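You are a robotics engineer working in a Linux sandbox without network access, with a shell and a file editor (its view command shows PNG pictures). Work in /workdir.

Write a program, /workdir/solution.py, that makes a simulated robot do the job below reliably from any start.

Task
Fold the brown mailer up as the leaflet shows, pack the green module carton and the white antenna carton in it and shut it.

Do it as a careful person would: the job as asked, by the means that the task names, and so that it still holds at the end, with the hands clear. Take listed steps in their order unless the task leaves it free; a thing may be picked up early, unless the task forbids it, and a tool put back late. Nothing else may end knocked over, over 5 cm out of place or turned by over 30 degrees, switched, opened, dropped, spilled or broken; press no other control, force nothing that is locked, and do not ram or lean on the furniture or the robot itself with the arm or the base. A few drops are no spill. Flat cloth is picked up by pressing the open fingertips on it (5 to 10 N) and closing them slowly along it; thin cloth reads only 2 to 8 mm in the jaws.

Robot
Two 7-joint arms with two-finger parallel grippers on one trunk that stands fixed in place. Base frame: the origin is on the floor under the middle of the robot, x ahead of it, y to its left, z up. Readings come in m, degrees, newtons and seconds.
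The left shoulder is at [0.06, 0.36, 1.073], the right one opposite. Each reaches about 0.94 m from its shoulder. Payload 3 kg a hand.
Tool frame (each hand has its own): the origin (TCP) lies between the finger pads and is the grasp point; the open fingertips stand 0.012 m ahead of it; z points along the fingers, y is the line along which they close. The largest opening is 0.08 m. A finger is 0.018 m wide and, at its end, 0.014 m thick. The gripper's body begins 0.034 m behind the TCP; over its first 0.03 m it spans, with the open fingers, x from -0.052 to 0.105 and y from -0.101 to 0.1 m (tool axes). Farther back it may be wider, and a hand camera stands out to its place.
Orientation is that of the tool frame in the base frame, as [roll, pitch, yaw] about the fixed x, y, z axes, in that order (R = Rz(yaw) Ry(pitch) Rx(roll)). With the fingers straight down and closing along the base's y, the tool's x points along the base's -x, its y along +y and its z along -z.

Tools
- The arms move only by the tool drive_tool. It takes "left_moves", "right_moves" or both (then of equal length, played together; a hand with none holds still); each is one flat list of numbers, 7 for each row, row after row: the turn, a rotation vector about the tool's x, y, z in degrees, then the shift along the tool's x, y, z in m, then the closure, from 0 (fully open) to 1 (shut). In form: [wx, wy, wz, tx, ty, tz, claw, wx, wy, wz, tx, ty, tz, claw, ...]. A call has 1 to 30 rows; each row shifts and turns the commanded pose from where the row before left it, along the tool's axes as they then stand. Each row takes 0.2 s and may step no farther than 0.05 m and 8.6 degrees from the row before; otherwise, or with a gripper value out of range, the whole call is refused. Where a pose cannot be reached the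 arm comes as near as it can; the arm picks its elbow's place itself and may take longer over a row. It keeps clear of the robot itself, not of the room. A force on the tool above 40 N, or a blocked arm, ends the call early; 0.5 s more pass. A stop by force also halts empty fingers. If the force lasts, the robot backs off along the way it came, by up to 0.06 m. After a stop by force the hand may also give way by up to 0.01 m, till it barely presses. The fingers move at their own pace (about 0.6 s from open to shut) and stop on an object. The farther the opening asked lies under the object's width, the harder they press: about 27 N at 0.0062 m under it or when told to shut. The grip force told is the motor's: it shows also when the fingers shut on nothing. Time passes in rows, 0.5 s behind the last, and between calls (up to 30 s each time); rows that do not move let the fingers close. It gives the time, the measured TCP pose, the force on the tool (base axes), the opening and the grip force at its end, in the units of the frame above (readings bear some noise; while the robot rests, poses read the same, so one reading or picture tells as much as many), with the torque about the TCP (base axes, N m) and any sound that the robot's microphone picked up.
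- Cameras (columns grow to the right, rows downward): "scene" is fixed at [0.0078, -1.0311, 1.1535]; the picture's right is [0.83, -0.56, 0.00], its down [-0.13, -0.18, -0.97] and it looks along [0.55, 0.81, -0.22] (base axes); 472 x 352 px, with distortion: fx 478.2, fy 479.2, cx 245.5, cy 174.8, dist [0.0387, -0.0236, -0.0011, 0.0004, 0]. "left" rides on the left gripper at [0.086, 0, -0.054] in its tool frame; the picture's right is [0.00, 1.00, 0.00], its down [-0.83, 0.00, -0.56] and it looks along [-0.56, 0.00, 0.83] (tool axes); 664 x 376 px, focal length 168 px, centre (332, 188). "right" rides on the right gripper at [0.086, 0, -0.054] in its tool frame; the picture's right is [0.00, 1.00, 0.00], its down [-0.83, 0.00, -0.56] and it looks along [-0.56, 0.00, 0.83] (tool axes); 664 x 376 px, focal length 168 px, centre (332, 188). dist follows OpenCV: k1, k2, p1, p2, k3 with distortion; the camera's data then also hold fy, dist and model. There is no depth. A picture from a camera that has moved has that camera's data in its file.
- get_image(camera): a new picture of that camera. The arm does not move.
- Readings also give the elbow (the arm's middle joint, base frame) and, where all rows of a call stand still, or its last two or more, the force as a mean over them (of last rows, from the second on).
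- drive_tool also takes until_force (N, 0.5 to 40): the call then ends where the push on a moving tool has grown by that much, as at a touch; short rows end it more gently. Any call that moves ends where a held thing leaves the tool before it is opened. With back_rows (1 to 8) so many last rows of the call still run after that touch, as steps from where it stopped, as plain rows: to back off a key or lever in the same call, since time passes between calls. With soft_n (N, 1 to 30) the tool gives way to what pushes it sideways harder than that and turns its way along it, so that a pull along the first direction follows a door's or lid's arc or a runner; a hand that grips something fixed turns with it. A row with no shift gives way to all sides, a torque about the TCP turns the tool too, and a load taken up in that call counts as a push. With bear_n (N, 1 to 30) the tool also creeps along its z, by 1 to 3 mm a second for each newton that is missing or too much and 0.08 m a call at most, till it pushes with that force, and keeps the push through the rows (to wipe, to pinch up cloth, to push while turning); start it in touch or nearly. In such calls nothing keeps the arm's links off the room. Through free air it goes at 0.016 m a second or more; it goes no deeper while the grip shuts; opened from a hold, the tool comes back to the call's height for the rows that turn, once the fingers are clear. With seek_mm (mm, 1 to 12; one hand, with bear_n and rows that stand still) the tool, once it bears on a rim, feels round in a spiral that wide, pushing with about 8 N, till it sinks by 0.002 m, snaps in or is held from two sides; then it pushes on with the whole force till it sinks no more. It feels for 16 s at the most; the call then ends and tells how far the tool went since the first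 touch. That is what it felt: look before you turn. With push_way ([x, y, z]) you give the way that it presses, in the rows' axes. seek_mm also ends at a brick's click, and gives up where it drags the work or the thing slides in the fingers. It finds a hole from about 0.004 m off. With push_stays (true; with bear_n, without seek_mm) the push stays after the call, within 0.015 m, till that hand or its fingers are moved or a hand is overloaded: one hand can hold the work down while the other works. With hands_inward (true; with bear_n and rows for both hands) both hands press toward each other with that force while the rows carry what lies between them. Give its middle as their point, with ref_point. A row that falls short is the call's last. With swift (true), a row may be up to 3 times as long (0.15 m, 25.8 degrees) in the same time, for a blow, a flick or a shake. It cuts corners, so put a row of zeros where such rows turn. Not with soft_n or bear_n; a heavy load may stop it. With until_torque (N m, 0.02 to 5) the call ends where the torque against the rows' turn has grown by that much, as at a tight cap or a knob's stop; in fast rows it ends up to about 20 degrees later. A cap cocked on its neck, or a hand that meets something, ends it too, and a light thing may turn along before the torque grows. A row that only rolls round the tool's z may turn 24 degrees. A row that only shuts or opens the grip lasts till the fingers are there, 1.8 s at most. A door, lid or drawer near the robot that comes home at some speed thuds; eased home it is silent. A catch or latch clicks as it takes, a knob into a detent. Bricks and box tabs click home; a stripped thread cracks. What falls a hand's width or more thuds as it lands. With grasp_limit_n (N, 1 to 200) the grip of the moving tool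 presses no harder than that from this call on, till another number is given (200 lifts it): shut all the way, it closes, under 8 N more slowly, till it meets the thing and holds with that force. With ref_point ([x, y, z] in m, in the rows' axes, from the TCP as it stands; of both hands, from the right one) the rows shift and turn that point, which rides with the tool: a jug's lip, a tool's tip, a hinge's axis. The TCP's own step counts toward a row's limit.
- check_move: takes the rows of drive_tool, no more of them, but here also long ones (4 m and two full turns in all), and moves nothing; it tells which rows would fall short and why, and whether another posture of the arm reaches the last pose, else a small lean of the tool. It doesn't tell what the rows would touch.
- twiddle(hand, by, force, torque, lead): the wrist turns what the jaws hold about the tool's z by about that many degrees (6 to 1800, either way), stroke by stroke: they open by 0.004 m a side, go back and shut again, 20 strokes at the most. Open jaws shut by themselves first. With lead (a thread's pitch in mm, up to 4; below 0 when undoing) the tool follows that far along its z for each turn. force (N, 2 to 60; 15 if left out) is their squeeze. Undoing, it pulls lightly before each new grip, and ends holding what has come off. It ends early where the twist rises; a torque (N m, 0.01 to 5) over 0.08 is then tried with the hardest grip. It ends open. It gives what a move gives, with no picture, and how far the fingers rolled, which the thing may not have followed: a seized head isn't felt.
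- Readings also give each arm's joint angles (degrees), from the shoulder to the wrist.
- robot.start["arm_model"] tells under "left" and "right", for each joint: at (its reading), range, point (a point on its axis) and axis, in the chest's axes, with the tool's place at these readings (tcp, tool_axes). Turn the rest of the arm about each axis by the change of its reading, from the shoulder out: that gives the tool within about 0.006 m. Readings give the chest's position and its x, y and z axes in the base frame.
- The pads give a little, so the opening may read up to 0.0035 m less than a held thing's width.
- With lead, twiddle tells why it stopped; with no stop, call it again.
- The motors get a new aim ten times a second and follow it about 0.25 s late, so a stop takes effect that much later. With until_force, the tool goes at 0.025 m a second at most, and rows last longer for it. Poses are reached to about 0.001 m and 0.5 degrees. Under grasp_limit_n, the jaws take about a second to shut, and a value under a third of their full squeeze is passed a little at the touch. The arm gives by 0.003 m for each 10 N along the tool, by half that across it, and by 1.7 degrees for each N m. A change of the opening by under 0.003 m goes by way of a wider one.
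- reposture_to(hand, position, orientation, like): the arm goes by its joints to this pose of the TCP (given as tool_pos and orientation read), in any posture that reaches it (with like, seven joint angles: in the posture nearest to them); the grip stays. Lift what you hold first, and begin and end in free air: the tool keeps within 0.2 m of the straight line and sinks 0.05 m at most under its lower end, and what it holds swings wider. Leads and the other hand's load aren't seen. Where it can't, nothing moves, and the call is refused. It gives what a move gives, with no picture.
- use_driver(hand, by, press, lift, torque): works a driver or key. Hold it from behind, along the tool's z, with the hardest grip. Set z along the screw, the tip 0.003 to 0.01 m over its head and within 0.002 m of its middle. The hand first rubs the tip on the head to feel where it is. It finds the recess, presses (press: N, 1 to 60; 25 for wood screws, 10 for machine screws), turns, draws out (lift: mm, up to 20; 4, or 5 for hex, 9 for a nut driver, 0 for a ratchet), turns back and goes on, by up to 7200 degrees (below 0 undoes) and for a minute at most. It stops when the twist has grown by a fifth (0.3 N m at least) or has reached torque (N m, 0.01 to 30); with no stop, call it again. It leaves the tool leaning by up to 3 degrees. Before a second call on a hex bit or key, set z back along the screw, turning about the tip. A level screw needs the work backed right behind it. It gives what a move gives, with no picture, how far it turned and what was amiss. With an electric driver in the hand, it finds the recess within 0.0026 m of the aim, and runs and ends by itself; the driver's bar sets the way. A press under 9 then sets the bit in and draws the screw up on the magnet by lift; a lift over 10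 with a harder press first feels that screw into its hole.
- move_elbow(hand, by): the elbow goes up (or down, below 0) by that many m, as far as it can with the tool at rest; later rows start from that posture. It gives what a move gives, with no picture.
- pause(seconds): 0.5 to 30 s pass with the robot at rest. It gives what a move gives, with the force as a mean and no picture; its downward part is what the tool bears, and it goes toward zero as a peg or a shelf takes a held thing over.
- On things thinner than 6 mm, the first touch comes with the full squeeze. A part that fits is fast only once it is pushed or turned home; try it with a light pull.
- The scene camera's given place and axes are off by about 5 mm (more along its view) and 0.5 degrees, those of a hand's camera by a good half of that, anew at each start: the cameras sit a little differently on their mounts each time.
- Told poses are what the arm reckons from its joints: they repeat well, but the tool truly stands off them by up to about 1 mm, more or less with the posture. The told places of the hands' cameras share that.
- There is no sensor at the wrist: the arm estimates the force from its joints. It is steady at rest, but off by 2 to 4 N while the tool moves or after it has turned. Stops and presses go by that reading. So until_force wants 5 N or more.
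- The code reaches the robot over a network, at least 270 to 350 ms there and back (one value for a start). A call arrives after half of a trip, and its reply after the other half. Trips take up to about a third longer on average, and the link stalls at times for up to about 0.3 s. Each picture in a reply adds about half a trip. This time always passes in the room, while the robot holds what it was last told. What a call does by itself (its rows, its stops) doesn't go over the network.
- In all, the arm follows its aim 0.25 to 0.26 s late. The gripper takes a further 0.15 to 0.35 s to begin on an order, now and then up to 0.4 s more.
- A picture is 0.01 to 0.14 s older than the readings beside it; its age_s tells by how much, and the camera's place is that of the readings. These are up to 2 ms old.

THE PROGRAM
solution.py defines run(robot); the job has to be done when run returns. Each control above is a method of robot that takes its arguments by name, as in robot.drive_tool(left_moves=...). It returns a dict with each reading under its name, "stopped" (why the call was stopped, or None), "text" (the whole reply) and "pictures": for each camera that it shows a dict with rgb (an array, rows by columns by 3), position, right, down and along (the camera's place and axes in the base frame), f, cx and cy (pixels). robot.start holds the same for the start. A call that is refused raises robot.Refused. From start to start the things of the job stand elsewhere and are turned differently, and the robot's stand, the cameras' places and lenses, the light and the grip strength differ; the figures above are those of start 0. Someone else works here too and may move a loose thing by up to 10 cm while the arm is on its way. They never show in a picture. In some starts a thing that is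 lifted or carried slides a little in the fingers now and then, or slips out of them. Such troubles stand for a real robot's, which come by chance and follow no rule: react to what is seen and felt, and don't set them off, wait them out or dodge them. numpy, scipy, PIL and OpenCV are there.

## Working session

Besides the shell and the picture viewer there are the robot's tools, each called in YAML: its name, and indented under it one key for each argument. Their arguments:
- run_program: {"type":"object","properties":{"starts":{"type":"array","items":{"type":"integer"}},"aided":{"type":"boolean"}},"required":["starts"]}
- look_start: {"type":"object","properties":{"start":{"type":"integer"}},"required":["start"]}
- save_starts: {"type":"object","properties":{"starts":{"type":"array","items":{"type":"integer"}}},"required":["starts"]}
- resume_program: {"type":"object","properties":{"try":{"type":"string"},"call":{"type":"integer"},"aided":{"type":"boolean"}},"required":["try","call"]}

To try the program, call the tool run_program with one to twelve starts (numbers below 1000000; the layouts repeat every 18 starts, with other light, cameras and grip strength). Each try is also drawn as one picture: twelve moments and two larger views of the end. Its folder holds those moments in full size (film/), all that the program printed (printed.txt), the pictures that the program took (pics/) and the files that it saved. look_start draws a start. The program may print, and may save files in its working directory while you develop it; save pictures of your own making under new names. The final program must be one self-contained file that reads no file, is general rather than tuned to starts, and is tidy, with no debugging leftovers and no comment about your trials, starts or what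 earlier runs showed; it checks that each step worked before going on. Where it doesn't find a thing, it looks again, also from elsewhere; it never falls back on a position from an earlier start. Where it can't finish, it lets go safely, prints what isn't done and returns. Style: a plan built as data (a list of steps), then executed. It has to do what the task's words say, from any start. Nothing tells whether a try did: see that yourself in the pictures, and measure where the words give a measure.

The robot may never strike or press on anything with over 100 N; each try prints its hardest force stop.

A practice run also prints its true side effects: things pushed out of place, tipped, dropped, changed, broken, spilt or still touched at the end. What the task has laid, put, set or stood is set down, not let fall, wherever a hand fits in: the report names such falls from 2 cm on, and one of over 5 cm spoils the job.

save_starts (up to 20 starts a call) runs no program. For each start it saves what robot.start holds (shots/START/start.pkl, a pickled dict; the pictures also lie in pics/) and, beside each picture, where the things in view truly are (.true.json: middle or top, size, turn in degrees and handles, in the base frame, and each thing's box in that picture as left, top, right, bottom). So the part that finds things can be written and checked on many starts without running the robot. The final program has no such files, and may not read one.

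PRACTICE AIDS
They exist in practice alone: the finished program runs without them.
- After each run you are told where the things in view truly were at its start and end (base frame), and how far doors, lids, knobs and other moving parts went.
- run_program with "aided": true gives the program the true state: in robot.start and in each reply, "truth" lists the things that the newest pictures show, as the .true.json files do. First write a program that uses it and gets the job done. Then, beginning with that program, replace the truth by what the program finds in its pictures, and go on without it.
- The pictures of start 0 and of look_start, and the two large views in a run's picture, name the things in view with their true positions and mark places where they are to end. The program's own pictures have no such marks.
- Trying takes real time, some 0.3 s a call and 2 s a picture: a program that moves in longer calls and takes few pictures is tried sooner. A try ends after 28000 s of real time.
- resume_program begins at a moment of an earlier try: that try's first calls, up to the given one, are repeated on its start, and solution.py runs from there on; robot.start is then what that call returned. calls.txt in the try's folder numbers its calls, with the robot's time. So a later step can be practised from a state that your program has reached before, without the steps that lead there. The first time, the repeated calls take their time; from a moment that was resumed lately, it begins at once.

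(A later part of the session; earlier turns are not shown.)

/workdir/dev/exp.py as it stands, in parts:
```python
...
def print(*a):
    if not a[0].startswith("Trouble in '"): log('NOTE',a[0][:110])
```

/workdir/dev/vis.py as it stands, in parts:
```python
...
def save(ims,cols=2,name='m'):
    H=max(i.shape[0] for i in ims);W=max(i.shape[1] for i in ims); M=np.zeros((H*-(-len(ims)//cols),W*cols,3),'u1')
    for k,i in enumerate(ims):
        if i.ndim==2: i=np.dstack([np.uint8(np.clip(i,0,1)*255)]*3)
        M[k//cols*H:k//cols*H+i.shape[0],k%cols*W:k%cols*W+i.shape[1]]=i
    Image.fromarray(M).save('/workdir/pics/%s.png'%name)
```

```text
truly, parts that move: brown mailer right outer wall turns from 90 (shut) to 0 (open) degrees: 0 at the start, 0 to 90.4 on the way, 89.6 at the end; brown mailer right front ear turns from 90 (shut) to 0 (open) degrees: -0 at the start, -48 to 172 on the way, 89.5 at the end; brown mailer right wall top turns from 90 (shut) to 0 (open) degrees: 0 at the start, -0.5 to 90.3 on the way, 89.1 at the end; brown mailer right inner wall turns from 90 (shut) to 0 (open) degrees: 0 at the start, -0.2 to 109.1 on the way, 90.3 at the end; brown mailer left inner wall turns from 90 (shut) to 0 (open) degrees: 0 at the start, 0 to 100.1 on the way, 88.7 at the end; brown mailer right back ear turns from 90 (shut) to 0 (open) degrees: 0 at the start, -41.9 to 172 on the way, 89.5 at the end; brown mailer left wall top turns from 90 (shut) to 0 (open) degrees: 0 at the start, -0.5 to 99.1 on the way, 90.7 at the end; brown mailer front wall turns from 90 (shut) to 0 (open) degrees: 0 at the start, 0 to 153.2 on the way, 89.1 at the end
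Trouble in 'pack the green module carton': the green carton is not under the hand
The mailer is folded, packed and shut.

start 4017: the program ran to its end; ended at 597 s after 226 calls; force stops 1, the hardest at 40 N; side effects: none; picture: runs/082_start4017/film.png
truly, at the start (base frame, m): brown mailer middle [0.592, -0.002, 0.741], turned 101.0 degrees; green module carton middle [0.584, 0.344, 0.749], turned 135.0 degrees; brown mailer inside top [0.588, -0.003, 0.743], turned 101.0 degrees; white antenna carton middle [0.583, -0.358, 0.749], turned 163.0 degrees; brown mailer left back ear middle [0.525, -0.14, 0.741], turned to 0.0 degrees (shut 90.0, open 0.0); brown mailer left lid wing middle [0.431, -0.146, 0.741], turned to 0.0 degrees (shut 90.0, open 0.0); brown mailer left inner wall middle [0.63, -0.198, 0.741], turned to 0.0 degrees (shut 90.0, open 0.0); brown mailer left wall top middle [0.624, -0.164, 0.741], turned to 0.0 degrees (shut 90.0, open 0.0); brown mailer left outer wall middle [0.617, -0.13, 0.741], turned to 0.0 degrees (shut 90.0, open 0.0); brown mailer right inner wall middle [0.554, 0.193, 0.741], turned to 0.0 degrees (shut 90.0, open 0.0); brown mailer right wall top middle [0.561, 0.16, 0.741], turned to 0.0 degrees (shut 90.0, open 0.0); brown mailer right front ear middle [0.659, 0.135, 0.741], turned to -0.0 degrees (shut 90.0, open 0.0); brown mailer right outer wall middle [0.568, 0.125, 0.741], turned to 0.0 degrees (shut 90.0, open 0.0); brown mailer right back ear middle [0.479, 0.101, 0.741], turned to 0.0 degrees (shut 90.0, open 0.0); brown mailer back wall middle [0.501, -0.02, 0.741], turned to -0.0 degrees (shut 90.0, open 0.0); brown mailer lid middle [0.411, -0.037, 0.741], turned to 0.0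 degrees (shut 90.0, open 0.0)
truly, at the end (base frame, m): brown mailer middle [0.405, 0.059, 0.742], turned -96.0 degrees; green module carton middle [0.584, 0.344, 0.749], turned 135.0 degrees; brown mailer inside top [0.409, 0.058, 0.743], turned -96.0 degrees; white antenna carton middle [0.583, -0.358, 0.749], turned 163.0 degrees; brown mailer left lid wing middle [0.592, 0.149, 0.79], turned to 0.3 degrees (shut 90.0, open 0.0); brown mailer left back ear middle [0.507, 0.17, 0.754], turned to 0.8 degrees (shut 90.0, open 0.0); brown mailer left inner wall middle [0.427, 0.256, 0.742], turned to 0.5 degrees (shut 90.0, open 0.0); brown mailer left wall top middle [0.423, 0.222, 0.742], turned to -0.6 degrees (shut 90.0, open 0.0); blue test plug middle [0.659, 0.455, 0.746], turned 90.0 degrees; brown mailer left outer wall middle [0.419, 0.188, 0.742], turned to 0.1 degrees (shut 90.0, open 0.0); brown mailer right lid wing middle [0.561, -0.058, 0.809], turned to 60.6 degrees (shut 90.0, open 0.0); blue test plug middle [0.659, 0.495, 0.746], turned 90.0 degrees; red test plug middle [0.659, -0.5, 0.746], turned 90.0 degrees; grey test plug middle [0.659, 0.515, 0.746], turned 90.0 degrees; brown mailer right back ear middle [0.48, -0.073, 0.754], turned to 0.5 degrees (shut 90.0, open 0.0); brown mailer left front ear middle [0.338, 0.189, 0.764], turned to 0.2 degrees (shut 90.0, open 0.0)
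truly, parts that move: brown mailer left back ear turns from 90 (shut) to 0 (open) degrees: 0 at the start, 0 to 1.8 on the way, 0.8 at the end; brown mailer left lid wing turns from 90 (shut) to 0 (open) degrees: 0 at the start, 0 to 0.4 on the way, 0.3 at the end; brown mailer left inner wall turns from 90 (shut) to 0 (open) degrees: 0 at the start, 0 to 4.5 on the way, 0.5 at the end; brown mailer left wall top turns from 90 (shut) to 0 (open) degrees: 0 at the start, -0.6 to 8.1 on the way, -0.6 at the end; brown mailer left outer wall turns from 90 (shut) to 0 (open) degrees: 0 at the start, -0.1 to 2.3 on the way, 0.1 at the end; brown mailer right inner wall turns from 90 (shut) to 0 (open) degrees: 0 at the start, -0.3 to 0.2 on the way, -0.1 at the end; brown mailer right wall top turns from 90 (shut) to 0 (open) degrees: 0 at the start, -0.4 to 0.3 on the way, -0.1 at the end; brown mailer right front ear turns from 90 (shut) to 0 (open) degrees: -0 at the start, -0 to 0.9 on the way, 0.5 at the end
Trouble in 'fold the back wall': a hand was held back
Trouble in drawing back: a hand was held back
Trouble in 'fold the back wall': the panel stands at 23 degrees
Trouble in 'fold the back wall': the panel stands at 23 degrees
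Trouble in 'fold the back wall': the panel stands at 23 degrees
Trouble in 'fold the back wall': the panel stands at 23 degrees
Not done: fold the back wall; fold the front wall; fold the right back ear; fold the right front ear; fold the left back ear; fold the left front ear; keep the room clear; lift the right side wall; set the back wall upright; lock the right side wall; lift the left side wall; lock the left side wall; pack the green module carton; pack the white antenna carton; fold the tuck flap; fold the right wing; fold the left wing; shut the lid; press the lid home

start 4018: the program ran to its end; ended at 999 s after 461 calls; force stops 0; side effects: none; picture: runs/082_start4018/film.png
truly, at the start (base frame, m): brown mailer middle [0.577, 0.027, 0.741], turned -69.0 degrees; green module carton middle [0.687, 0.487, 0.749], turned 143.0 degrees; brown mailer inside top [0.581, 0.028, 0.743], turned -69.0 degrees; white antenna carton middle [0.8, -0.237, 0.749], turned 121.0 degrees; brown mailer right inner wall middle [0.648, -0.159, 0.741], turned to 0.0 degrees (shut 90.0, open 0.0); brown mailer right wall top middle [0.636, -0.127, 0.741], turned to 0.0 degrees (shut 90.0, open 0.0); brown mailer right outer wall middle [0.624, -0.095, 0.741], turned to 0.0 degrees (shut 90.0, open 0.0); brown mailer right front ear middle [0.535, -0.12, 0.741], turned to -0.0 degrees (shut 90.0, open 0.0); brown mailer right back ear middle [0.707, -0.055, 0.741], turned to 0.0 degrees (shut 90.0, open 0.0); red test plug middle [0.709, -0.4, 0.746], turned 90.0 degrees; brown mailer left inner wall middle [0.506, 0.213, 0.741], turned to 0.0 degrees (shut 90.0, open 0.0); red test plug middle [0.709, -0.44, 0.746], turned 90.0 degrees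; brown mailer left back ear middle [0.619, 0.174, 0.741], turned to 0.0 degrees (shut 90.0, open 0.0); brown mailer left wall top middle [0.519, 0.181, 0.741], turned to 0.0 degrees (shut 90.0, open 0.0); brown mailer left outer wall middle [0.531, 0.148, 0.741], turned to 0.0 degrees (shut 90.0, open 0.0); yellow test plug middle [0.709, -0.46, 0.746], turned 90.0 degrees
truly, at the end (base frame, m): red test plug middle [0.709, -0.4, 0.746], turned 90.0 degrees; brown mailer left wall top middle [0.478, 0.095, 0.805], turned to 90.0 degrees (shut 90.0, open 0.0); brown mailer right wall top middle [0.472, -0.095, 0.805], turned to 88.1 degrees (shut 90.0, open 0.0); brown mailer left outer wall middle [0.479, 0.099, 0.773], turned to 89.6 degrees (shut 90.0, open 0.0); brown mailer right outer wall middle [0.472, -0.098, 0.773], turned to 89.6 degrees (shut 90.0, open 0.0); red test plug middle [0.709, -0.44, 0.746], turned 90.0 degrees; brown mailer left inner wall middle [0.478, 0.092, 0.773], turned to 89.3 degrees (shut 90.0, open 0.0); brown mailer right inner wall middle [0.472, -0.091, 0.774], turned to 91.2 degrees (shut 90.0, open 0.0); yellow test plug middle [0.709, -0.46, 0.746], turned 90.0 degrees; yellow test plug middle [0.709, -0.5, 0.746], turned 90.0 degrees; green test plug middle [0.709, -0.52, 0.746], turned 90.0 degrees; brown mailer back wall middle [0.536, -0.002, 0.773], turned to 91.2 degrees (shut 90.0, open 0.0); brown mailer lid middle [0.475, 0.0, 0.802], turned to 91.0 degrees (shut 90.0, open 0.0); blue test plug middle [0.709, 0.555, 0.746], turned 90.0 degrees; red test lead middle [0.831, -0.42, 0.743]; green test plug middle [0.709, -0.56, 0.746], turned 90.0 degrees
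truly, parts that move: brown mailer right inner wall turns from 90 (shut) to 0 (open) degrees: 0 at the start, 0 to 109.8 on the way, 91.2 at the end; brown mailer right wall top turns from 90 (shut) to 0 (open) degrees: 0 at the start, -0.5 to 99.1 on the way, 88.1 at the end; brown mailer right outer wall turns from 90 (shut) to 0 (open) degrees: 0 at the start, -0.1 to 90.4 on the way, 89.6 at the end; brown mailer right front ear turns from 90 (shut) to 0 (open) degrees: -0 at the start, -49 to 172 on the way, 89.5 at the end; brown mailer right back ear turns from 90 (shut) to 0 (open) degrees: 0 at the start, -43.1 to 172 on the way, 89.5 at the end; brown mailer left inner wall turns from 90 (shut) to 0 (open) degrees: 0 at the start, 0 to 109.3 on the way, 89.3 at the end; brown mailer left back ear turns from 90 (shut) to 0 (open) degrees: 0 at the start, -43.1 to 171.1 on the way, 89.6 at the end; brown mailer left wall top turns from 90 (shut) to 0 (open) degrees: 0 at the start, -0.6 to 91.1 on the way, 90 at the end
The mailer is folded, packed and shut.

start 4019: the program ran to its end; ended at 1040 s after 472 calls; force stops 0; side effects: none; picture: runs/082_start4019/film.png
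truly, at the start (base frame, m): brown mailer middle [0.501, -0.032, 0.741], turned -55.0 degrees; green module carton middle [0.547, 0.277, 0.749], turned 129.0 degrees; brown mailer inside top [0.504, -0.029, 0.743], turned -55.0 degrees; white antenna carton middle [0.629, -0.326, 0.749], turned -32.0 degrees; brown mailer left lid wing middle [0.588, 0.166, 0.741], turned to 0.0 degrees (shut 90.0, open 0.0); blue test plug middle [0.609, 0.405, 0.746], turned 90.0 degrees; brown mailer left back ear middle [0.504, 0.121, 0.741], turned to 0.0 degrees (shut 90.0, open 0.0); brown mailer right front ear middle [0.497, -0.184, 0.741], turned to -0.0 degrees (shut 90.0, open 0.0); brown mailer tuck flap middle [0.722, 0.126, 0.741], turned to -0.0 degrees (shut 90.0, open 0.0); blue test plug middle [0.609, 0.445, 0.746], turned 90.0 degrees; brown mailer lid middle [0.651, 0.075, 0.741], turned to -0.0 degrees (shut 90.0, open 0.0); brown mailer right outer wall middle [0.576, -0.137, 0.741], turned to 0.0 degrees (shut 90.0, open 0.0); brown mailer front wall middle [0.425, -0.085, 0.741], turned to 0.0 degrees (shut 90.0, open 0.0); brown mailer right wall top middle [0.596, -0.166, 0.741], turned to 0.0 degrees (shut 90.0, open 0.0); grey test plug middle [0.609, 0.465, 0.746], turned 90.0 degrees; brown mailer right inner wall middle [0.616, -0.194, 0.741], turned to 0.0 degrees (shut 90.0, open 0.0)
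truly, at the end (base frame, m): blue test plug middle [0.609, 0.405, 0.746], turned 90.0 degrees; blue test plug middle [0.609, 0.445, 0.746], turned 90.0 degrees; brown mailer right wall top middle [0.465, -0.119, 0.805], turned to 89.4 degrees (shut 90.0, open 0.0); brown mailer right outer wall middle [0.465, -0.122, 0.773], turned to 89.6 degrees (shut 90.0, open 0.0); grey test plug middle [0.609, 0.505, 0.746], turned 90.0 degrees; blue test lead middle [0.73, 0.425, 0.743]; brown mailer left wall top middle [0.468, 0.072, 0.805], turned to 90.2 degrees (shut 90.0, open 0.0); brown mailer left outer wall middle [0.468, 0.075, 0.773], turned to 89.6 degrees (shut 90.0, open 0.0); brown mailer left inner wall middle [0.468, 0.068, 0.773], turned to 89.2 degrees (shut 90.0, open 0.0); grey test lead middle [0.73, 0.485, 0.743]; red test plug middle [0.609, -0.55, 0.746], turned 90.0 degrees; brown mailer back wall middle [0.527, -0.024, 0.773], turned to 91.2 degrees (shut 90.0, open 0.0); black test plug middle [0.609, 0.565, 0.746], turned 90.0 degrees; brown mailer lid middle [0.467, -0.023, 0.802], turned to 90.9 degrees (shut 90.0, open 0.0); red test plug middle [0.609, -0.59, 0.746], turned 90.0 degrees; black test lead middle [0.73, 0.545, 0.743]
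truly, parts that move: brown mailer left lid wing turns from 90 (shut) to 0 (open) degrees: 0 at the start, -1.5 to 172 on the way, 97.4 at the end; brown mailer left back ear turns from 90 (shut) to 0 (open) degrees: 0 at the start, -39.6 to 172 on the way, 89.6 at the end; brown mailer right front ear turns from 90 (shut) to 0 (open) degrees: -0 at the start, -48.1 to 172 on the way, 89.5 at the end; brown mailer tuck flap turns from 90 (shut) to 0 (open) degrees: -0 at the start, -1.3 to 115.6 on the way, 88.7 at the end; brown mailer lid turns from 90 (shut) to 0 (open) degrees: -0 at the start, -1.2 to 90.9 on the way, 90.9 at the end; brown mailer right outer wall turns from 90 (shut) to 0 (open) degrees: 0 at the start, -0.5 to 90.4 on the way, 89.6 at the end; brown mailer front wall turns from 90 (shut) to 0 (open) degrees: 0 at the start, 0 to 153.3 on the way, 89.1 at the end; brown mailer right wall top turns from 90 (shut) to 0 (open) degrees: 0 at the start, -0.5 to 99.1 on the way, 89.4 at the end
The mailer is folded, packed and shut.

start 4020: the program ran to its end; ended at 1077 s after 487 calls; force stops 1, the hardest at 40 N; side effects: none; picture: runs/082_start4020/film.png
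truly, at the start (base frame, m): brown mailer middle [0.65, -0.063, 0.741], turned 161.0 degrees; green module carton middle [0.745, 0.304, 0.749], turned 111.0 degrees; brown mailer inside top [0.648, -0.067, 0.743], turned 161.0 degrees; white antenna carton middle [0.713, -0.39, 0.749], turned 102.0 degrees; brown mailer right front ear middle [0.564, 0.063, 0.741], turned to -0.0 degrees (shut 90.0, open 0.0); brown mailer right lid wing middle [0.485, -0.203, 0.741], turned to 0.0 degrees (shut 90.0, open 0.0); brown mailer right inner wall middle [0.461, 0.001, 0.741], turned to 0.0 degrees (shut 90.0, open 0.0); brown mailer tuck flap middle [0.561, -0.321, 0.741], turned to -0.0 degrees (shut 90.0, open 0.0); brown mailer right wall top middle [0.494, -0.01, 0.741], turned to 0.0 degrees (shut 90.0, open 0.0); brown mailer lid middle [0.59, -0.238, 0.741], turned to 0.0 degrees (shut 90.0, open 0.0); brown mailer right outer wall middle [0.527, -0.021, 0.741], turned to 0.0 degrees (shut 90.0, open 0.0); brown mailer right back ear middle [0.504, -0.11, 0.741], turned to 0.0 degrees (shut 90.0, open 0.0); brown mailer back wall middle [0.619, -0.151, 0.741], turned to -0.0 degrees (shut 90.0, open 0.0); brown mailer front wall middle [0.68, 0.024, 0.741], turned to 0.0 degrees (shut 90.0, open 0.0); brown mailer left lid wing middle [0.694, -0.275, 0.741], turned to 0.0 degrees (shut 90.0, open 0.0); brown mailer left back ear middle [0.736, -0.19, 0.741], turned to 0.0 degrees (shut 90.0, open 0.0)
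truly, at the end (base frame, m): brown mailer left wall top middle [0.47, 0.117, 0.804], turned to 90.7 degrees (shut 90.0, open 0.0); brown mailer left outer wall middle [0.47, 0.12, 0.773], turned to 89.6 degrees (shut 90.0, open 0.0); blue test plug middle [0.709, 0.405, 0.746], turned 90.0 degrees; brown mailer left inner wall middle [0.47, 0.113, 0.773], turned to 88.6 degrees (shut 90.0, open 0.0); blue test plug middle [0.709, 0.445, 0.746], turned 90.0 degrees; brown mailer right wall top middle [0.47, -0.073, 0.805], turned to 90.2 degrees (shut 90.0, open 0.0); grey test plug middle [0.709, 0.465, 0.746], turned 90.0 degrees; brown mailer right outer wall middle [0.47, -0.077, 0.773], turned to 89.6 degrees (shut 90.0, open 0.0); brown mailer right inner wall middle [0.47, -0.069, 0.773], turned to 89.2 degrees (shut 90.0, open 0.0); grey test plug middle [0.709, 0.505, 0.746], turned 90.0 degrees; brown mailer lid middle [0.47, 0.022, 0.802], turned to 91.0 degrees (shut 90.0, open 0.0); brown mailer back wall middle [0.531, 0.022, 0.773], turned to 91.2 degrees (shut 90.0, open 0.0); blue test lead middle [0.83, 0.425, 0.743]; brown mailer front wall middle [0.408, 0.022, 0.773], turned to 89.1 degrees (shut 90.0, open 0.0); grey test lead middle [0.83, 0.485, 0.743]; black test lead middle [0.831, 0.545, 0.743]
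truly, parts that move: brown mailer right front ear turns from 90 (shut) to 0 (open) degrees: -0 at the start, -50.4 to 172 on the way, 89.5 at the end; brown mailer right lid wing turns from 90 (shut) to 0 (open) degrees: 0 at the start, -1.5 to 169.9 on the way, 97 at the end; brown mailer right inner wall turns from 90 (shut) to 0 (open) degrees: 0 at the start, -0.2 to 106.9 on the way, 89.2 at the end; brown mailer tuck flap turns from 90 (shut) to 0 (open) degrees: -0 at the start, -0.9 to 112.3 on the way, 88.6 at the end; brown mailer right wall top turns from 90 (shut) to 0 (open) degrees: 0 at the start, -0.6 to 99.4 on the way, 90.2 at the end; brown mailer lid turns from 90 (shut) to 0 (open) degrees: 0 at the start, -1.7 to 91 on the way, 91 at the end; brown mailer right outer wall turns from 90 (shut) to 0 (open) degrees: 0 at the start, -0.2 to 90.4 on the way, 89.6 at the end; brown mailer right back ear turns from 90 (shut) to 0 (open) degrees: 0 at the start, -42.3 to 172 on the way, 89.6 at the end
The mailer is folded, packed and shut.

start 4021: the program ran to its end; ended at 1045 s after 482 calls; force stops 1, the hardest at 40 N; side effects: none; picture: runs/082_start4021/film.png
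truly, at the start (base frame, m): brown mailer middle [0.639, -0.016, 0.741], turned 59.0 degrees; green module carton middle [0.729, 0.291, 0.749], turned 126.0 degrees; brown mailer inside top [0.635, -0.014, 0.743], turned 59.0 degrees; white antenna carton middle [0.776, -0.305, 0.749], turned -127.0 degrees; brown mailer right back ear middle [0.622, 0.136, 0.741], turned to 0.0 degrees (shut 90.0, open 0.0); brown mailer right lid wing middle [0.535, 0.173, 0.741], turned to 0.0 degrees (shut 90.0, open 0.0); brown mailer right inner wall middle [0.74, 0.156, 0.741], turned to 0.0 degrees (shut 90.0, open 0.0); brown mailer right wall top middle [0.722, 0.126, 0.741], turned to 0.0 degrees (shut 90.0, open 0.0); brown mailer right outer wall middle [0.705, 0.096, 0.741], turned to 0.0 degrees (shut 90.0, open 0.0); brown mailer left inner wall middle [0.537, -0.187, 0.741], turned to 0.0 degrees (shut 90.0, open 0.0); brown mailer left wall top middle [0.555, -0.158, 0.741], turned to 0.0 degrees (shut 90.0, open 0.0); brown mailer back wall middle [0.558, 0.031, 0.741], turned to -0.0 degrees (shut 90.0, open 0.0); brown mailer left outer wall middle [0.572, -0.128, 0.741], turned to 0.0 degrees (shut 90.0, open 0.0); brown mailer lid middle [0.48, 0.078, 0.741], turned to 0.0 degrees (shut 90.0, open 0.0); brown mailer left back ear middle [0.497, -0.075, 0.741], turned to 0.0 degrees (shut 90.0, open 0.0); blue test plug middle [0.709, 0.405, 0.746], turned 90.0 degrees
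truly, at the end (base frame, m): brown mailer right wall top middle [0.465, -0.113, 0.805], turned to 89.7 degrees (shut 90.0, open 0.0); brown mailer right outer wall middle [0.465, -0.116, 0.773], turned to 89.6 degrees (shut 90.0, open 0.0); brown mailer right inner wall middle [0.465, -0.109, 0.774], turned to 89.7 degrees (shut 90.0, open 0.0); blue test plug middle [0.709, 0.445, 0.746], turned 90.0 degrees; brown mailer left wall top middle [0.466, 0.077, 0.804], turned to 90.6 degrees (shut 90.0, open 0.0); grey test plug middle [0.709, 0.465, 0.746], turned 90.0 degrees; brown mailer left outer wall middle [0.466, 0.081, 0.773], turned to 89.6 degrees (shut 90.0, open 0.0); brown mailer left inner wall middle [0.466, 0.074, 0.773], turned to 88.8 degrees (shut 90.0, open 0.0); grey test plug middle [0.709, 0.505, 0.746], turned 90.0 degrees; black test plug middle [0.709, 0.525, 0.746], turned 90.0 degrees; brown mailer back wall middle [0.526, -0.018, 0.773], turned to 91.2 degrees (shut 90.0, open 0.0); brown mailer lid middle [0.466, -0.018, 0.802], turned to 91.0 degrees (shut 90.0, open 0.0); red test plug middle [0.709, -0.55, 0.746], turned 90.0 degrees; blue test lead middle [0.83, 0.425, 0.743]; black test plug middle [0.709, 0.565, 0.746], turned 90.0 degrees; brown mailer front wall middle [0.404, -0.017, 0.773], turned to 89.1 degrees (shut 90.0, open 0.0)
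truly, parts that move: brown mailer right back ear turns from 90 (shut) to 0 (open) degrees: 0 at the start, -43.9 to 172 on the way, 89.5 at the end; brown mailer right lid wing turns from 90 (shut) to 0 (open) degrees: 0 at the start, -1.5 to 170.3 on the way, 97.9 at the end; brown mailer right inner wall turns from 90 (shut) to 0 (open) degrees: 0 at the start, 0 to 108.2 on the way, 89.7 at the end; brown mailer right wall top turns from 90 (shut) to 0 (open) degrees: 0 at the start, -0.6 to 91.1 on the way, 89.7 at the end; brown mailer right outer wall turns from 90 (shut) to 0 (open) degrees: 0 at the start, -0.1 to 90.4 on the way, 89.6 at the end; brown mailer left inner wall turns from 90 (shut) to 0 (open) degrees: 0 at the start, 0 to 109.1 on the way, 88.8 at the end; brown mailer left wall top turns from 90 (shut) to 0 (open) degrees: 0 at the start, -0.6 to 91.8 on the way, 90.6 at the end; brown mailer back wall turns from 90 (shut) to 0 (open) degrees: -0 at the start, -0.5 to 151.9 on the way, 91.2 at the end
The mailer is folded, packed and shut.

start 4022: the program ran to its end; ended at 1160 s after 548 calls; force stops 1, the hardest at 40 N; side effects: none; picture: runs/082_start4022/film.png
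truly, at the start (base frame, m): brown mailer middle [0.656, -0.016, 0.741], turned 48.0 degrees; green module carton middle [0.647, 0.475, 0.749], turned -102.0 degrees; brown mailer inside top [0.653, -0.014, 0.743], turned 48.0 degrees; white antenna carton middle [0.671, -0.29, 0.749], turned -129.0 degrees; brown mailer left inner wall middle [0.524, -0.165, 0.741], turned to 0.0 degrees (shut 90.0, open 0.0); brown mailer left wall top middle [0.546, -0.139, 0.741], turned to 0.0 degrees (shut 90.0, open 0.0); brown mailer left outer wall middle [0.57, -0.113, 0.741], turned to 0.0 degrees (shut 90.0, open 0.0); brown mailer left back ear middle [0.506, -0.046, 0.741], turned to 0.0 degrees (shut 90.0, open 0.0); brown mailer left front ear middle [0.643, -0.169, 0.741], turned to -0.0 degrees (shut 90.0, open 0.0); brown mailer tuck flap middle [0.454, 0.165, 0.741], turned to -0.0 degrees (shut 90.0, open 0.0); brown mailer lid middle [0.519, 0.107, 0.741], turned to 0.0 degrees (shut 90.0, open 0.0); brown mailer right lid wing middle [0.592, 0.19, 0.741], turned to 0.0 degrees (shut 90.0, open 0.0); brown mailer left lid wing middle [0.445, 0.025, 0.741], turned to 0.0 degrees (shut 90.0, open 0.0); brown mailer back wall middle [0.587, 0.046, 0.741], turned to -0.0 degrees (shut 90.0, open 0.0); brown mailer right back ear middle [0.67, 0.136, 0.741], turned to 0.0 degrees (shut 90.0, open 0.0); red test plug middle [0.659, -0.4, 0.746], turned 90.0 degrees
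truly, at the end (base frame, m): red test plug middle [0.659, -0.4, 0.746], turned 90.0 degrees; red test plug middle [0.659, -0.44, 0.746], turned 90.0 degrees; brown mailer right wall top middle [0.464, -0.097, 0.805], turned to 89.1 degrees (shut 90.0, open 0.0); brown mailer left wall top middle [0.468, 0.093, 0.805], turned to 89.1 degrees (shut 90.0, open 0.0); brown mailer right outer wall middle [0.464, -0.1, 0.773], turned to 89.6 degrees (shut 90.0, open 0.0); brown mailer left outer wall middle [0.468, 0.097, 0.773], turned to 89.6 degrees (shut 90.0, open 0.0); brown mailer left inner wall middle [0.467, 0.09, 0.774], turned to 90.2 degrees (shut 90.0, open 0.0); red test lead middle [0.781, -0.42, 0.743]; blue test plug middle [0.659, 0.555, 0.746], turned 90.0 degrees; brown mailer back wall middle [0.527, -0.003, 0.773], turned to 91.2 degrees (shut 90.0, open 0.0); brown mailer lid middle [0.466, -0.002, 0.802], turned to 90.9 degrees (shut 90.0, open 0.0); blue test plug middle [0.659, 0.595, 0.746], turned 90.0 degrees; green test lead middle [0.781, -0.54, 0.743]; grey test plug middle [0.659, 0.615, 0.746], turned 90.0 degrees; brown mailer front wall middle [0.404, -0.001, 0.773], turned to 88.8 degrees (shut 90.0, open 0.0); blue test lead middle [0.78, 0.575, 0.743]
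truly, parts that move: brown mailer left inner wall turns from 90 (shut) to 0 (open) degrees: 0 at the start, 0 to 109 on the way, 90.2 at the end; brown mailer left wall top turns from 90 (shut) to 0 (open) degrees: 0 at the start, -0.6 to 99 on the way, 89.1 at the end; brown mailer left outer wall turns from 90 (shut) to 0 (open) degrees: 0 at the start, -3.5 to 90.4 on the way, 89.6 at the end; brown mailer left back ear turns from 90 (shut) to 0 (open) degrees: 0 at the start, -43.2 to 172 on the way, 89.6 at the end; brown mailer left front ear turns from 90 (shut) to 0 (open) degrees: -0 at the start, -51.4 to 172 on the way, 89.5 at the end; brown mailer tuck flap turns from 90 (shut) to 0 (open) degrees: -0 at the start, -1.5 to 115.5 on the way, 88.6 at the end; brown mailer lid turns from 90 (shut) to 0 (open) degrees: 0 at the start, -1.8 to 91 on the way, 90.9 at the end; brown mailer right lid wing turns from 90 (shut) to 0 (open) degrees: 0 at the start, -1.5 to 171.1 on the way, 98 at the end
Trouble in 'pack the green module carton': the green carton is not under the hand
Trouble in 'pack the white antenna carton': stopped in row 12 (right hand): the held thing left the tool; the commanded pose is now the measured one
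The mailer is folded, packed and shut.

start 4023: the program ran to its end; ended at 1143 s after 501 calls; force stops 0; side effects: none; picture: runs/082_start4023/film.png
truly, at the start (base frame, m): brown mailer middle [0.63, -0.004, 0.741], turned 91.0 degrees; green module carton middle [0.492, 0.286, 0.749], turned -90.0 degrees; brown mailer inside top [0.626, -0.004, 0.743], turned 91.0 degrees; white antenna carton middle [0.707, -0.391, 0.749], turned 34.0 degrees; brown mailer left inner wall middle [0.635, -0.203, 0.741], turned to 0.0 degrees (shut 90.0, open 0.0); brown mailer right inner wall middle [0.625, 0.195, 0.741], turned to 0.0 degrees (shut 90.0, open 0.0); brown mailer right back ear middle [0.535, 0.116, 0.741], turned to 0.0 degrees (shut 90.0, open 0.0); brown mailer left wall top middle [0.634, -0.169, 0.741], turned to 0.0 degrees (shut 90.0, open 0.0); brown mailer right wall top middle [0.626, 0.161, 0.741], turned to 0.0 degrees (shut 90.0, open 0.0); brown mailer right outer wall middle [0.627, 0.126, 0.741], turned to 0.0 degrees (shut 90.0, open 0.0); red test plug middle [0.609, -0.55, 0.746], turned 90.0 degrees; brown mailer right lid wing middle [0.442, 0.102, 0.741], turned to 0.0 degrees (shut 90.0, open 0.0); blue test plug middle [0.609, 0.405, 0.746], turned 90.0 degrees; brown mailer left outer wall middle [0.633, -0.134, 0.741], turned to 0.0 degrees (shut 90.0, open 0.0); brown mailer left back ear middle [0.541, -0.129, 0.741], turned to 0.0 degrees (shut 90.0, open 0.0); blue test plug middle [0.609, 0.445, 0.746], turned 90.0 degrees
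truly, at the end (base frame, m): brown mailer left wall top middle [0.469, 0.114, 0.805], turned to 88.2 degrees (shut 90.0, open 0.0); brown mailer left outer wall middle [0.469, 0.118, 0.773], turned to 89.6 degrees (shut 90.0, open 0.0); brown mailer left inner wall middle [0.469, 0.111, 0.774], turned to 91.1 degrees (shut 90.0, open 0.0); brown mailer right wall top middle [0.468, -0.076, 0.805], turned to 88.5 degrees (shut 90.0, open 0.0); blue test lead middle [0.73, 0.425, 0.743]; brown mailer right outer wall middle [0.468, -0.079, 0.773], turned to 89.6 degrees (shut 90.0, open 0.0); grey test lead middle [0.73, 0.485, 0.743]; red test plug middle [0.609, -0.55, 0.746], turned 90.0 degrees; brown mailer lid middle [0.469, 0.019, 0.802], turned to 91.0 degrees (shut 90.0, open 0.0); brown mailer back wall middle [0.529, 0.019, 0.773], turned to 91.2 degrees (shut 90.0, open 0.0); red test plug middle [0.609, -0.59, 0.746], turned 90.0 degrees; black test lead middle [0.731, 0.545, 0.743]; brown mailer front wall middle [0.407, 0.019, 0.773], turned to 89.1 degrees (shut 90.0, open 0.0); yellow test plug middle [0.609, -0.61, 0.746], turned 90.0 degrees; red test lead middle [0.731, -0.57, 0.743]; brown test lead middle [0.731, 0.605, 0.743]
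truly, parts that move: brown mailer left inner wall turns from 90 (shut) to 0 (open) degrees: 0 at the start, 0 to 109.5 on the way, 91.1 at the end; brown mailer right inner wall turns from 90 (shut) to 0 (open) degrees: 0 at the start, -0.1 to 109.9 on the way, 90.8 at the end; brown mailer right back ear turns from 90 (shut) to 0 (open) degrees: 0 at the start, -39.2 to 172 on the way, 89.5 at the end; brown mailer left wall top turns from 90 (shut) to 0 (open) degrees: 0 at the start, -0.6 to 89.4 on the way, 88.2 at the end; brown mailer right wall top turns from 90 (shut) to 0 (open) degrees: 0 at the start, -0.5 to 99.2 on the way, 88.5 at the end; brown mailer right outer wall turns from 90 (shut) to 0 (open) degrees: 0 at the start, 0 to 90.4 on the way, 89.6 at the end; brown mailer right lid wing turns from 90 (shut) to 0 (open) degrees: 0 at the start, -1.5 to 172 on the way, 97.2 at the end; brown mailer left outer wall turns from 90 (shut) to 0 (open) degrees: 0 at the start, -2.7 to 90.4 on the way, 89.6 at the end
The mailer is folded, packed and shut.

start 4024: the program ran to its end; ended at 1039 s after 462 calls; force stops 0; side effects: none; picture: runs/082_start4024/film.png
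truly, at the start (base frame, m): brown mailer middle [0.549, 0.049, 0.741], turned -82.0 degrees; green module carton middle [0.723, 0.378, 0.749], turned -56.0 degrees; brown mailer inside top [0.553, 0.049, 0.743], turned -82.0 degrees; white antenna carton middle [0.593, -0.333, 0.749], turned 87.0 degrees; brown mailer left inner wall middle [0.522, 0.246, 0.741], turned to 0.0 degrees (shut 90.0, open 0.0); blue test plug middle [0.659, 0.455, 0.746], turned 90.0 degrees; brown mailer left wall top middle [0.527, 0.212, 0.741], turned to 0.0 degrees (shut 90.0, open 0.0); brown mailer left back ear middle [0.623, 0.183, 0.741], turned to 0.0 degrees (shut 90.0, open 0.0); blue test plug middle [0.659, 0.495, 0.746], turned 90.0 degrees; brown mailer left outer wall middle [0.532, 0.178, 0.741], turned to 0.0 degrees (shut 90.0, open 0.0); grey test plug middle [0.659, 0.515, 0.746], turned 90.0 degrees; brown mailer right inner wall middle [0.577, -0.149, 0.741], turned to 0.0 degrees (shut 90.0, open 0.0); brown mailer left lid wing middle [0.718, 0.184, 0.741], turned to 0.0 degrees (shut 90.0, open 0.0); brown mailer right wall top middle [0.572, -0.115, 0.741], turned to 0.0 degrees (shut 90.0, open 0.0); grey test plug middle [0.659, 0.555, 0.746], turned 90.0 degrees; brown mailer left front ear middle [0.442, 0.157, 0.741], turned to -0.0 degrees (shut 90.0, open 0.0)
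truly, at the end (base frame, m): brown mailer left wall top middle [0.482, 0.103, 0.805], turned to 89.8 degrees (shut 90.0, open 0.0); blue test plug middle [0.659, 0.455, 0.746], turned 90.0 degrees; brown mailer left outer wall middle [0.482, 0.106, 0.773], turned to 89.6 degrees (shut 90.0, open 0.0); brown mailer right wall top middle [0.476, -0.087, 0.805], turned to 89.5 degrees (shut 90.0, open 0.0); brown mailer left inner wall middle [0.482, 0.099, 0.774], turned to 89.6 degrees (shut 90.0, open 0.0); brown mailer right outer wall middle [0.475, -0.091, 0.773], turned to 89.6 degrees (shut 90.0, open 0.0); brown mailer right inner wall middle [0.476, -0.083, 0.774], turned to 89.9 degrees (shut 90.0, open 0.0); blue test plug middle [0.659, 0.495, 0.746], turned 90.0 degrees; grey test plug middle [0.659, 0.515, 0.746], turned 90.0 degrees; grey test plug middle [0.659, 0.555, 0.746], turned 90.0 degrees; brown mailer lid middle [0.479, 0.008, 0.802], turned to 91.0 degrees (shut 90.0, open 0.0); blue test lead middle [0.78, 0.475, 0.743]; brown mailer back wall middle [0.54, 0.006, 0.773], turned to 91.2 degrees (shut 90.0, open 0.0); black test plug middle [0.659, 0.575, 0.746], turned 90.0 degrees; red test lead middle [0.781, -0.52, 0.743]; brown mailer front wall middle [0.417, 0.01, 0.773], turned to 89.2 degrees (shut 90.0, open 0.0)
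truly, parts that move: brown mailer left inner wall turns from 90 (shut) to 0 (open) degrees: 0 at the start, 0 to 108.1 on the way, 89.6 at the end; brown mailer left wall top turns from 90 (shut) to 0 (open) degrees: 0 at the start, -0.6 to 90.9 on the way, 89.8 at the end; brown mailer left back ear turns from 90 (shut) to 0 (open) degrees: 0 at the start, -41.3 to 172 on the way, 89.6 at the end; brown mailer left outer wall turns from 90 (shut) to 0 (open) degrees: 0 at the start, -2.6 to 90.4 on the way, 89.6 at the end; brown mailer right inner wall turns from 90 (shut) to 0 (open) degrees: 0 at the start, -0.1 to 107.1 on the way, 89.9 at the end; brown mailer left lid wing turns from 90 (shut) to 0 (open) degrees: 0 at the start, -1.5 to 172 on the way, 97.7 at the end; brown mailer right wall top turns from 90 (shut) to 0 (open) degrees: 0 at the start, -0.5 to 90.5 on the way, 89.5 at the end; brown mailer left front ear turns from 90 (shut) to 0 (open) degrees: -0 at the start, -41.3 to 172 on the way, 89.5 at the end
The mailer is folded, packed and shut.

start 4025: the program ran to its end; ended at 1069 s after 488 calls; force stops 0; side effects: none; picture: runs/082_start4025/film.png
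truly, at the start (base frame, m): brown mailer middle [0.557, 0.126, 0.741], turned -152.0 degrees; green module carton middle [0.462, 0.33, 0.749], turned 138.0 degrees; brown mailer inside top [0.559, 0.122, 0.743], turned -152.0 degrees; white antenna carton middle [0.419, -0.148, 0.749], turned -172.0 degrees; brown mailer front wall middle [0.514, 0.208, 0.741], turned to 0.0 degrees (shut 90.0, open 0.0); brown mailer right inner wall middle [0.381, 0.033, 0.741], turned to 0.0 degrees (shut 90.0, open 0.0); brown mailer right back ear middle [0.491, -0.013, 0.741], turned to 0.0 degrees (shut 90.0, open 0.0); brown mailer right wall top middle [0.411, 0.049, 0.741], turned to 0.0 degrees (shut 90.0, open 0.0); brown mailer right outer wall middle [0.442, 0.065, 0.741], turned to 0.0 degrees (shut 90.0, open 0.0); brown mailer right front ear middle [0.406, 0.15, 0.741], turned to -0.0 degrees (shut 90.0, open 0.0); brown mailer right lid wing middle [0.546, -0.09, 0.741], turned to 0.0 degrees (shut 90.0, open 0.0); brown mailer left front ear middle [0.623, 0.264, 0.741], turned to -0.0 degrees (shut 90.0, open 0.0); brown mailer left outer wall middle [0.672, 0.186, 0.741], turned to 0.0 degrees (shut 90.0, open 0.0); brown mailer back wall middle [0.6, 0.043, 0.741], turned to -0.0 degrees (shut 90.0, open 0.0); brown mailer lid middle [0.643, -0.038, 0.741], turned to 0.0 degrees (shut 90.0, open 0.0); brown mailer left wall top middle [0.703, 0.202, 0.741], turned to 0.0 degrees (shut 90.0, open 0.0)
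truly, at the end (base frame, m): brown mailer left wall top middle [0.464, 0.112, 0.805], turned to 88.9 degrees (shut 90.0, open 0.0); brown mailer left outer wall middle [0.464, 0.115, 0.773], turned to 89.6 degrees (shut 90.0, open 0.0); brown mailer left inner wall middle [0.464, 0.108, 0.774], turned to 90.5 degrees (shut 90.0, open 0.0); blue test plug middle [0.609, 0.505, 0.746], turned 90.0 degrees; brown mailer right wall top middle [0.463, -0.078, 0.805], turned to 88.4 degrees (shut 90.0, open 0.0); brown mailer right outer wall middle [0.463, -0.082, 0.773], turned to 89.6 degrees (shut 90.0, open 0.0); red test lead middle [0.731, -0.47, 0.743]; blue test plug middle [0.609, 0.545, 0.746], turned 90.0 degrees; grey test plug middle [0.609, 0.565, 0.746], turned 90.0 degrees; brown mailer back wall middle [0.525, 0.016, 0.773], turned to 91.2 degrees (shut 90.0, open 0.0); brown mailer lid middle [0.464, 0.017, 0.802], turned to 91.0 degrees (shut 90.0, open 0.0); blue test lead middle [0.73, 0.525, 0.743]; yellow test lead middle [0.731, -0.53, 0.743]; grey test plug middle [0.609, 0.605, 0.746], turned 90.0 degrees; brown mailer front wall middle [0.402, 0.017, 0.773], turned to 89.1 degrees (shut 90.0, open 0.0); black test plug middle [0.609, 0.625, 0.746], turned 90.0 degrees
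truly, parts that move: brown mailer front wall turns from 90 (shut) to 0 (open) degrees: 0 at the start, 0 to 154 on the way, 89.1 at the end; brown mailer right inner wall turns from 90 (shut) to 0 (open) degrees: 0 at the start, -0.1 to 110.3 on the way, 90.9 at the end; brown mailer right back ear turns from 90 (shut) to 0 (open) degrees: 0 at the start, -44.6 to 172 on the way, 89.5 at the end; brown mailer right wall top turns from 90 (shut) to 0 (open) degrees: 0 at the start, -0.5 to 89.6 on the way, 88.4 at the end; brown mailer right outer wall turns from 90 (shut) to 0 (open) degrees: 0 at the start, 0 to 90.4 on the way, 89.6 at the end; brown mailer right front ear turns from 90 (shut) to 0 (open) degrees: -0 at the start, -50.6 to 172 on the way, 89.5 at the end; brown mailer right lid wing turns from 90 (shut) to 0 (open) degrees: 0 at the start, -1.5 to 171.9 on the way, 98.9 at the end; brown mailer left front ear turns from 90 (shut) to 0 (open) degrees: -0 at the start, -50.6 to 172 on the way, 89.5 at the end
The mailer is folded, packed and shut.
```

View /workdir/runs/082_start4017/film.png

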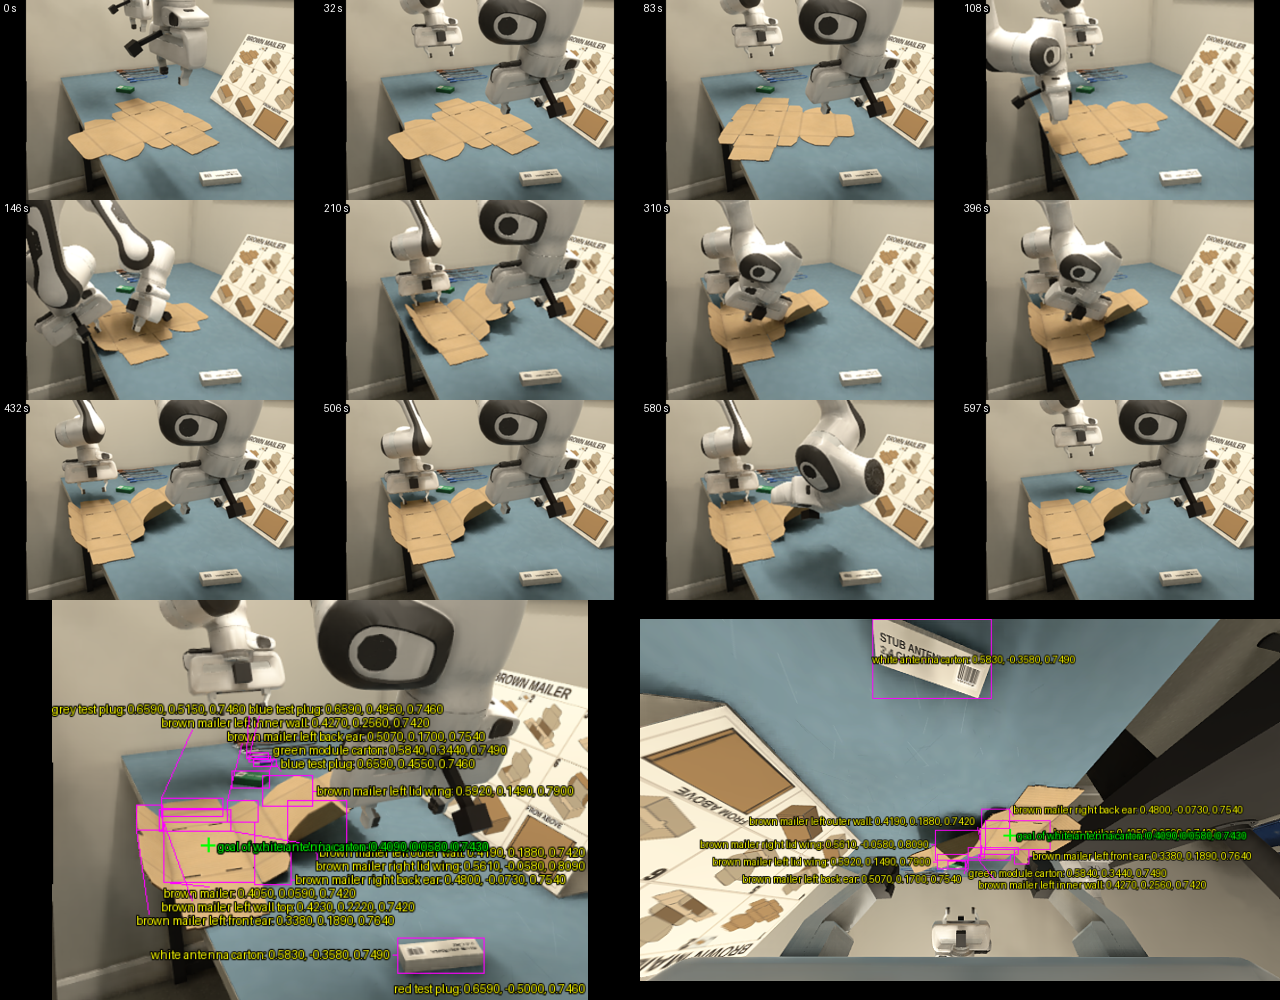

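```bash
cd /workdir && cut -c1-150 runs/082_start4017/calls.txt | sed -n 95,160p; ls runs/082_start4017/pics | grep png | tr '\n' ' '
```

```text
95 184.0 s drive_tool
96 188.3 s drive_tool
97 190.7 s drive_tool
98 192.4 s drive_tool
99 194.1 s drive_tool
100 195.6 s drive_tool
101 197.4 s drive_tool
102 198.9 s drive_tool
103 201.5 s drive_tool
104 203.5 s drive_tool
105 204.9 s drive_tool
106 208.3 s drive_tool
107 210.3 s reposture_to
108 210.6 s get_image
109 211.1 s get_image
110 211.7 s get_image
111 219.4 s drive_tool
112 221.4 s drive_tool
113 228.3 s drive_tool
114 235.2 s drive_tool
115 238.6 s drive_tool
116 239.7 s drive_tool
117 240.8 s drive_tool
118 242.3 s drive_tool
119 248.9 s drive_tool
120 250.4 s drive_tool
121 253.6 s drive_tool
122 255.0 s drive_tool
123 255.4 s get_image
124 255.9 s get_image
125 256.4 s get_image
126 261.7 s drive_tool
127 262.1 s get_image
128 262.6 s get_image
129 263.1 s get_image
130 265.4 s drive_tool
131 267.9 s drive_tool
132 274.3 s drive_tool
133 276.2 s drive_tool
134 283.1 s drive_tool
135 289.9 s drive_tool
136 293.4 s drive_tool
137 297.3 s drive_tool
138 310.1 s pause
139 317.0 s drive_tool
140 323.9 s drive_tool
141 330.8 s drive_tool
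142 332.3 s drive_tool
143 332.7 s get_image
144 333.2 s get_image
145 333.7 s get_image
146 337.1 s drive_tool
147 340.3 s drive_tool
148 340.6 s get_image
149 341.2 s get_image
150 341.7 s get_image
151 346.0 s drive_tool
152 346.3 s get_image
153 346.9 s get_image
154 347.4 s get_image
155 349.8 s drive_tool
156 352.3 s drive_tool
157 359.2 s drive_tool
158 361.1 s drive_tool
159 368.7 s drive_tool
160 375.6 s drive_tool
000_left.png 000_right.png 000_scene.png 005_left.png 006_right.png 009_left.png 010_right.png 014_left.png 015_right.png 016_scene.png 017_left.png 019_right.png 020_scene.png 022_left.png 023_right.png 024_scene.png 034_left.png 035_right.png 036_scene.png 038_left.png 039_right.png 040_scene.png 049_left.png 050_right.png 051_scene.png 053_left.png 054_right.png 055_scene.png 062_left.png 064_right.png 065_scene.png 066_left.png 067_right.png 068_scene.png 070_left.png 071_right.png 073_scene.png 130_left.png 131_right.png 132_scene.png 148_left.png 149_right.png 150_scene.png 152_left.png 153_right.png 154_scene.png 171_left.png 172_right.png 173_scene.png 176_left.png 177_right.png 178_scene.png 180_left.png 181_right.png 182_scene.png 199_left.png 200_right.png 201_scene.png 204_left.png 205_right.png 206_scene.png 208_left.png 209_right.png 210_scene.png 227_left.png 228_right.png 229_scene.png 232_left.png 233_right.png 234_scene.png 236_left.png 237_right.png 238_scene.png 254_left.png 255_right.png 256_scene.png 259_left.png 260_right.png 261_scene.png 
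```

```bash
cd /workdir && python3 - <<'E'
from PIL import Image
d='runs/082_start4017/pics/'
W=Image.new('RGB',(1800,752))
for r,ns in enumerate((('130_left','131_right','132_scene'),('148_left','149_right','150_scene'))):
    x=0
    for n in ns:
        im=Image.open(d+n+'.png'); W.paste(im,(x,376*r)); x+=im.width
W.save('pics/m.png')
E
cat > solution.py <<'E'
def run(robot):
    r=robot.start
    print(r['text'][:1500])
    seen={}
    for c in ('left','right','scene'):
        T=robot.get_image(camera=c).get('truth',[])
        for t in (T['things'] if isinstance(T,dict) else T):
            if t['name'].startswith('brown'): seen[t['name'][13:]]=t.get('now',(t.get('centre'),t.get('yaw'),t.get('tilt')))
    print(seen)
E
```

```text
(no output)
```

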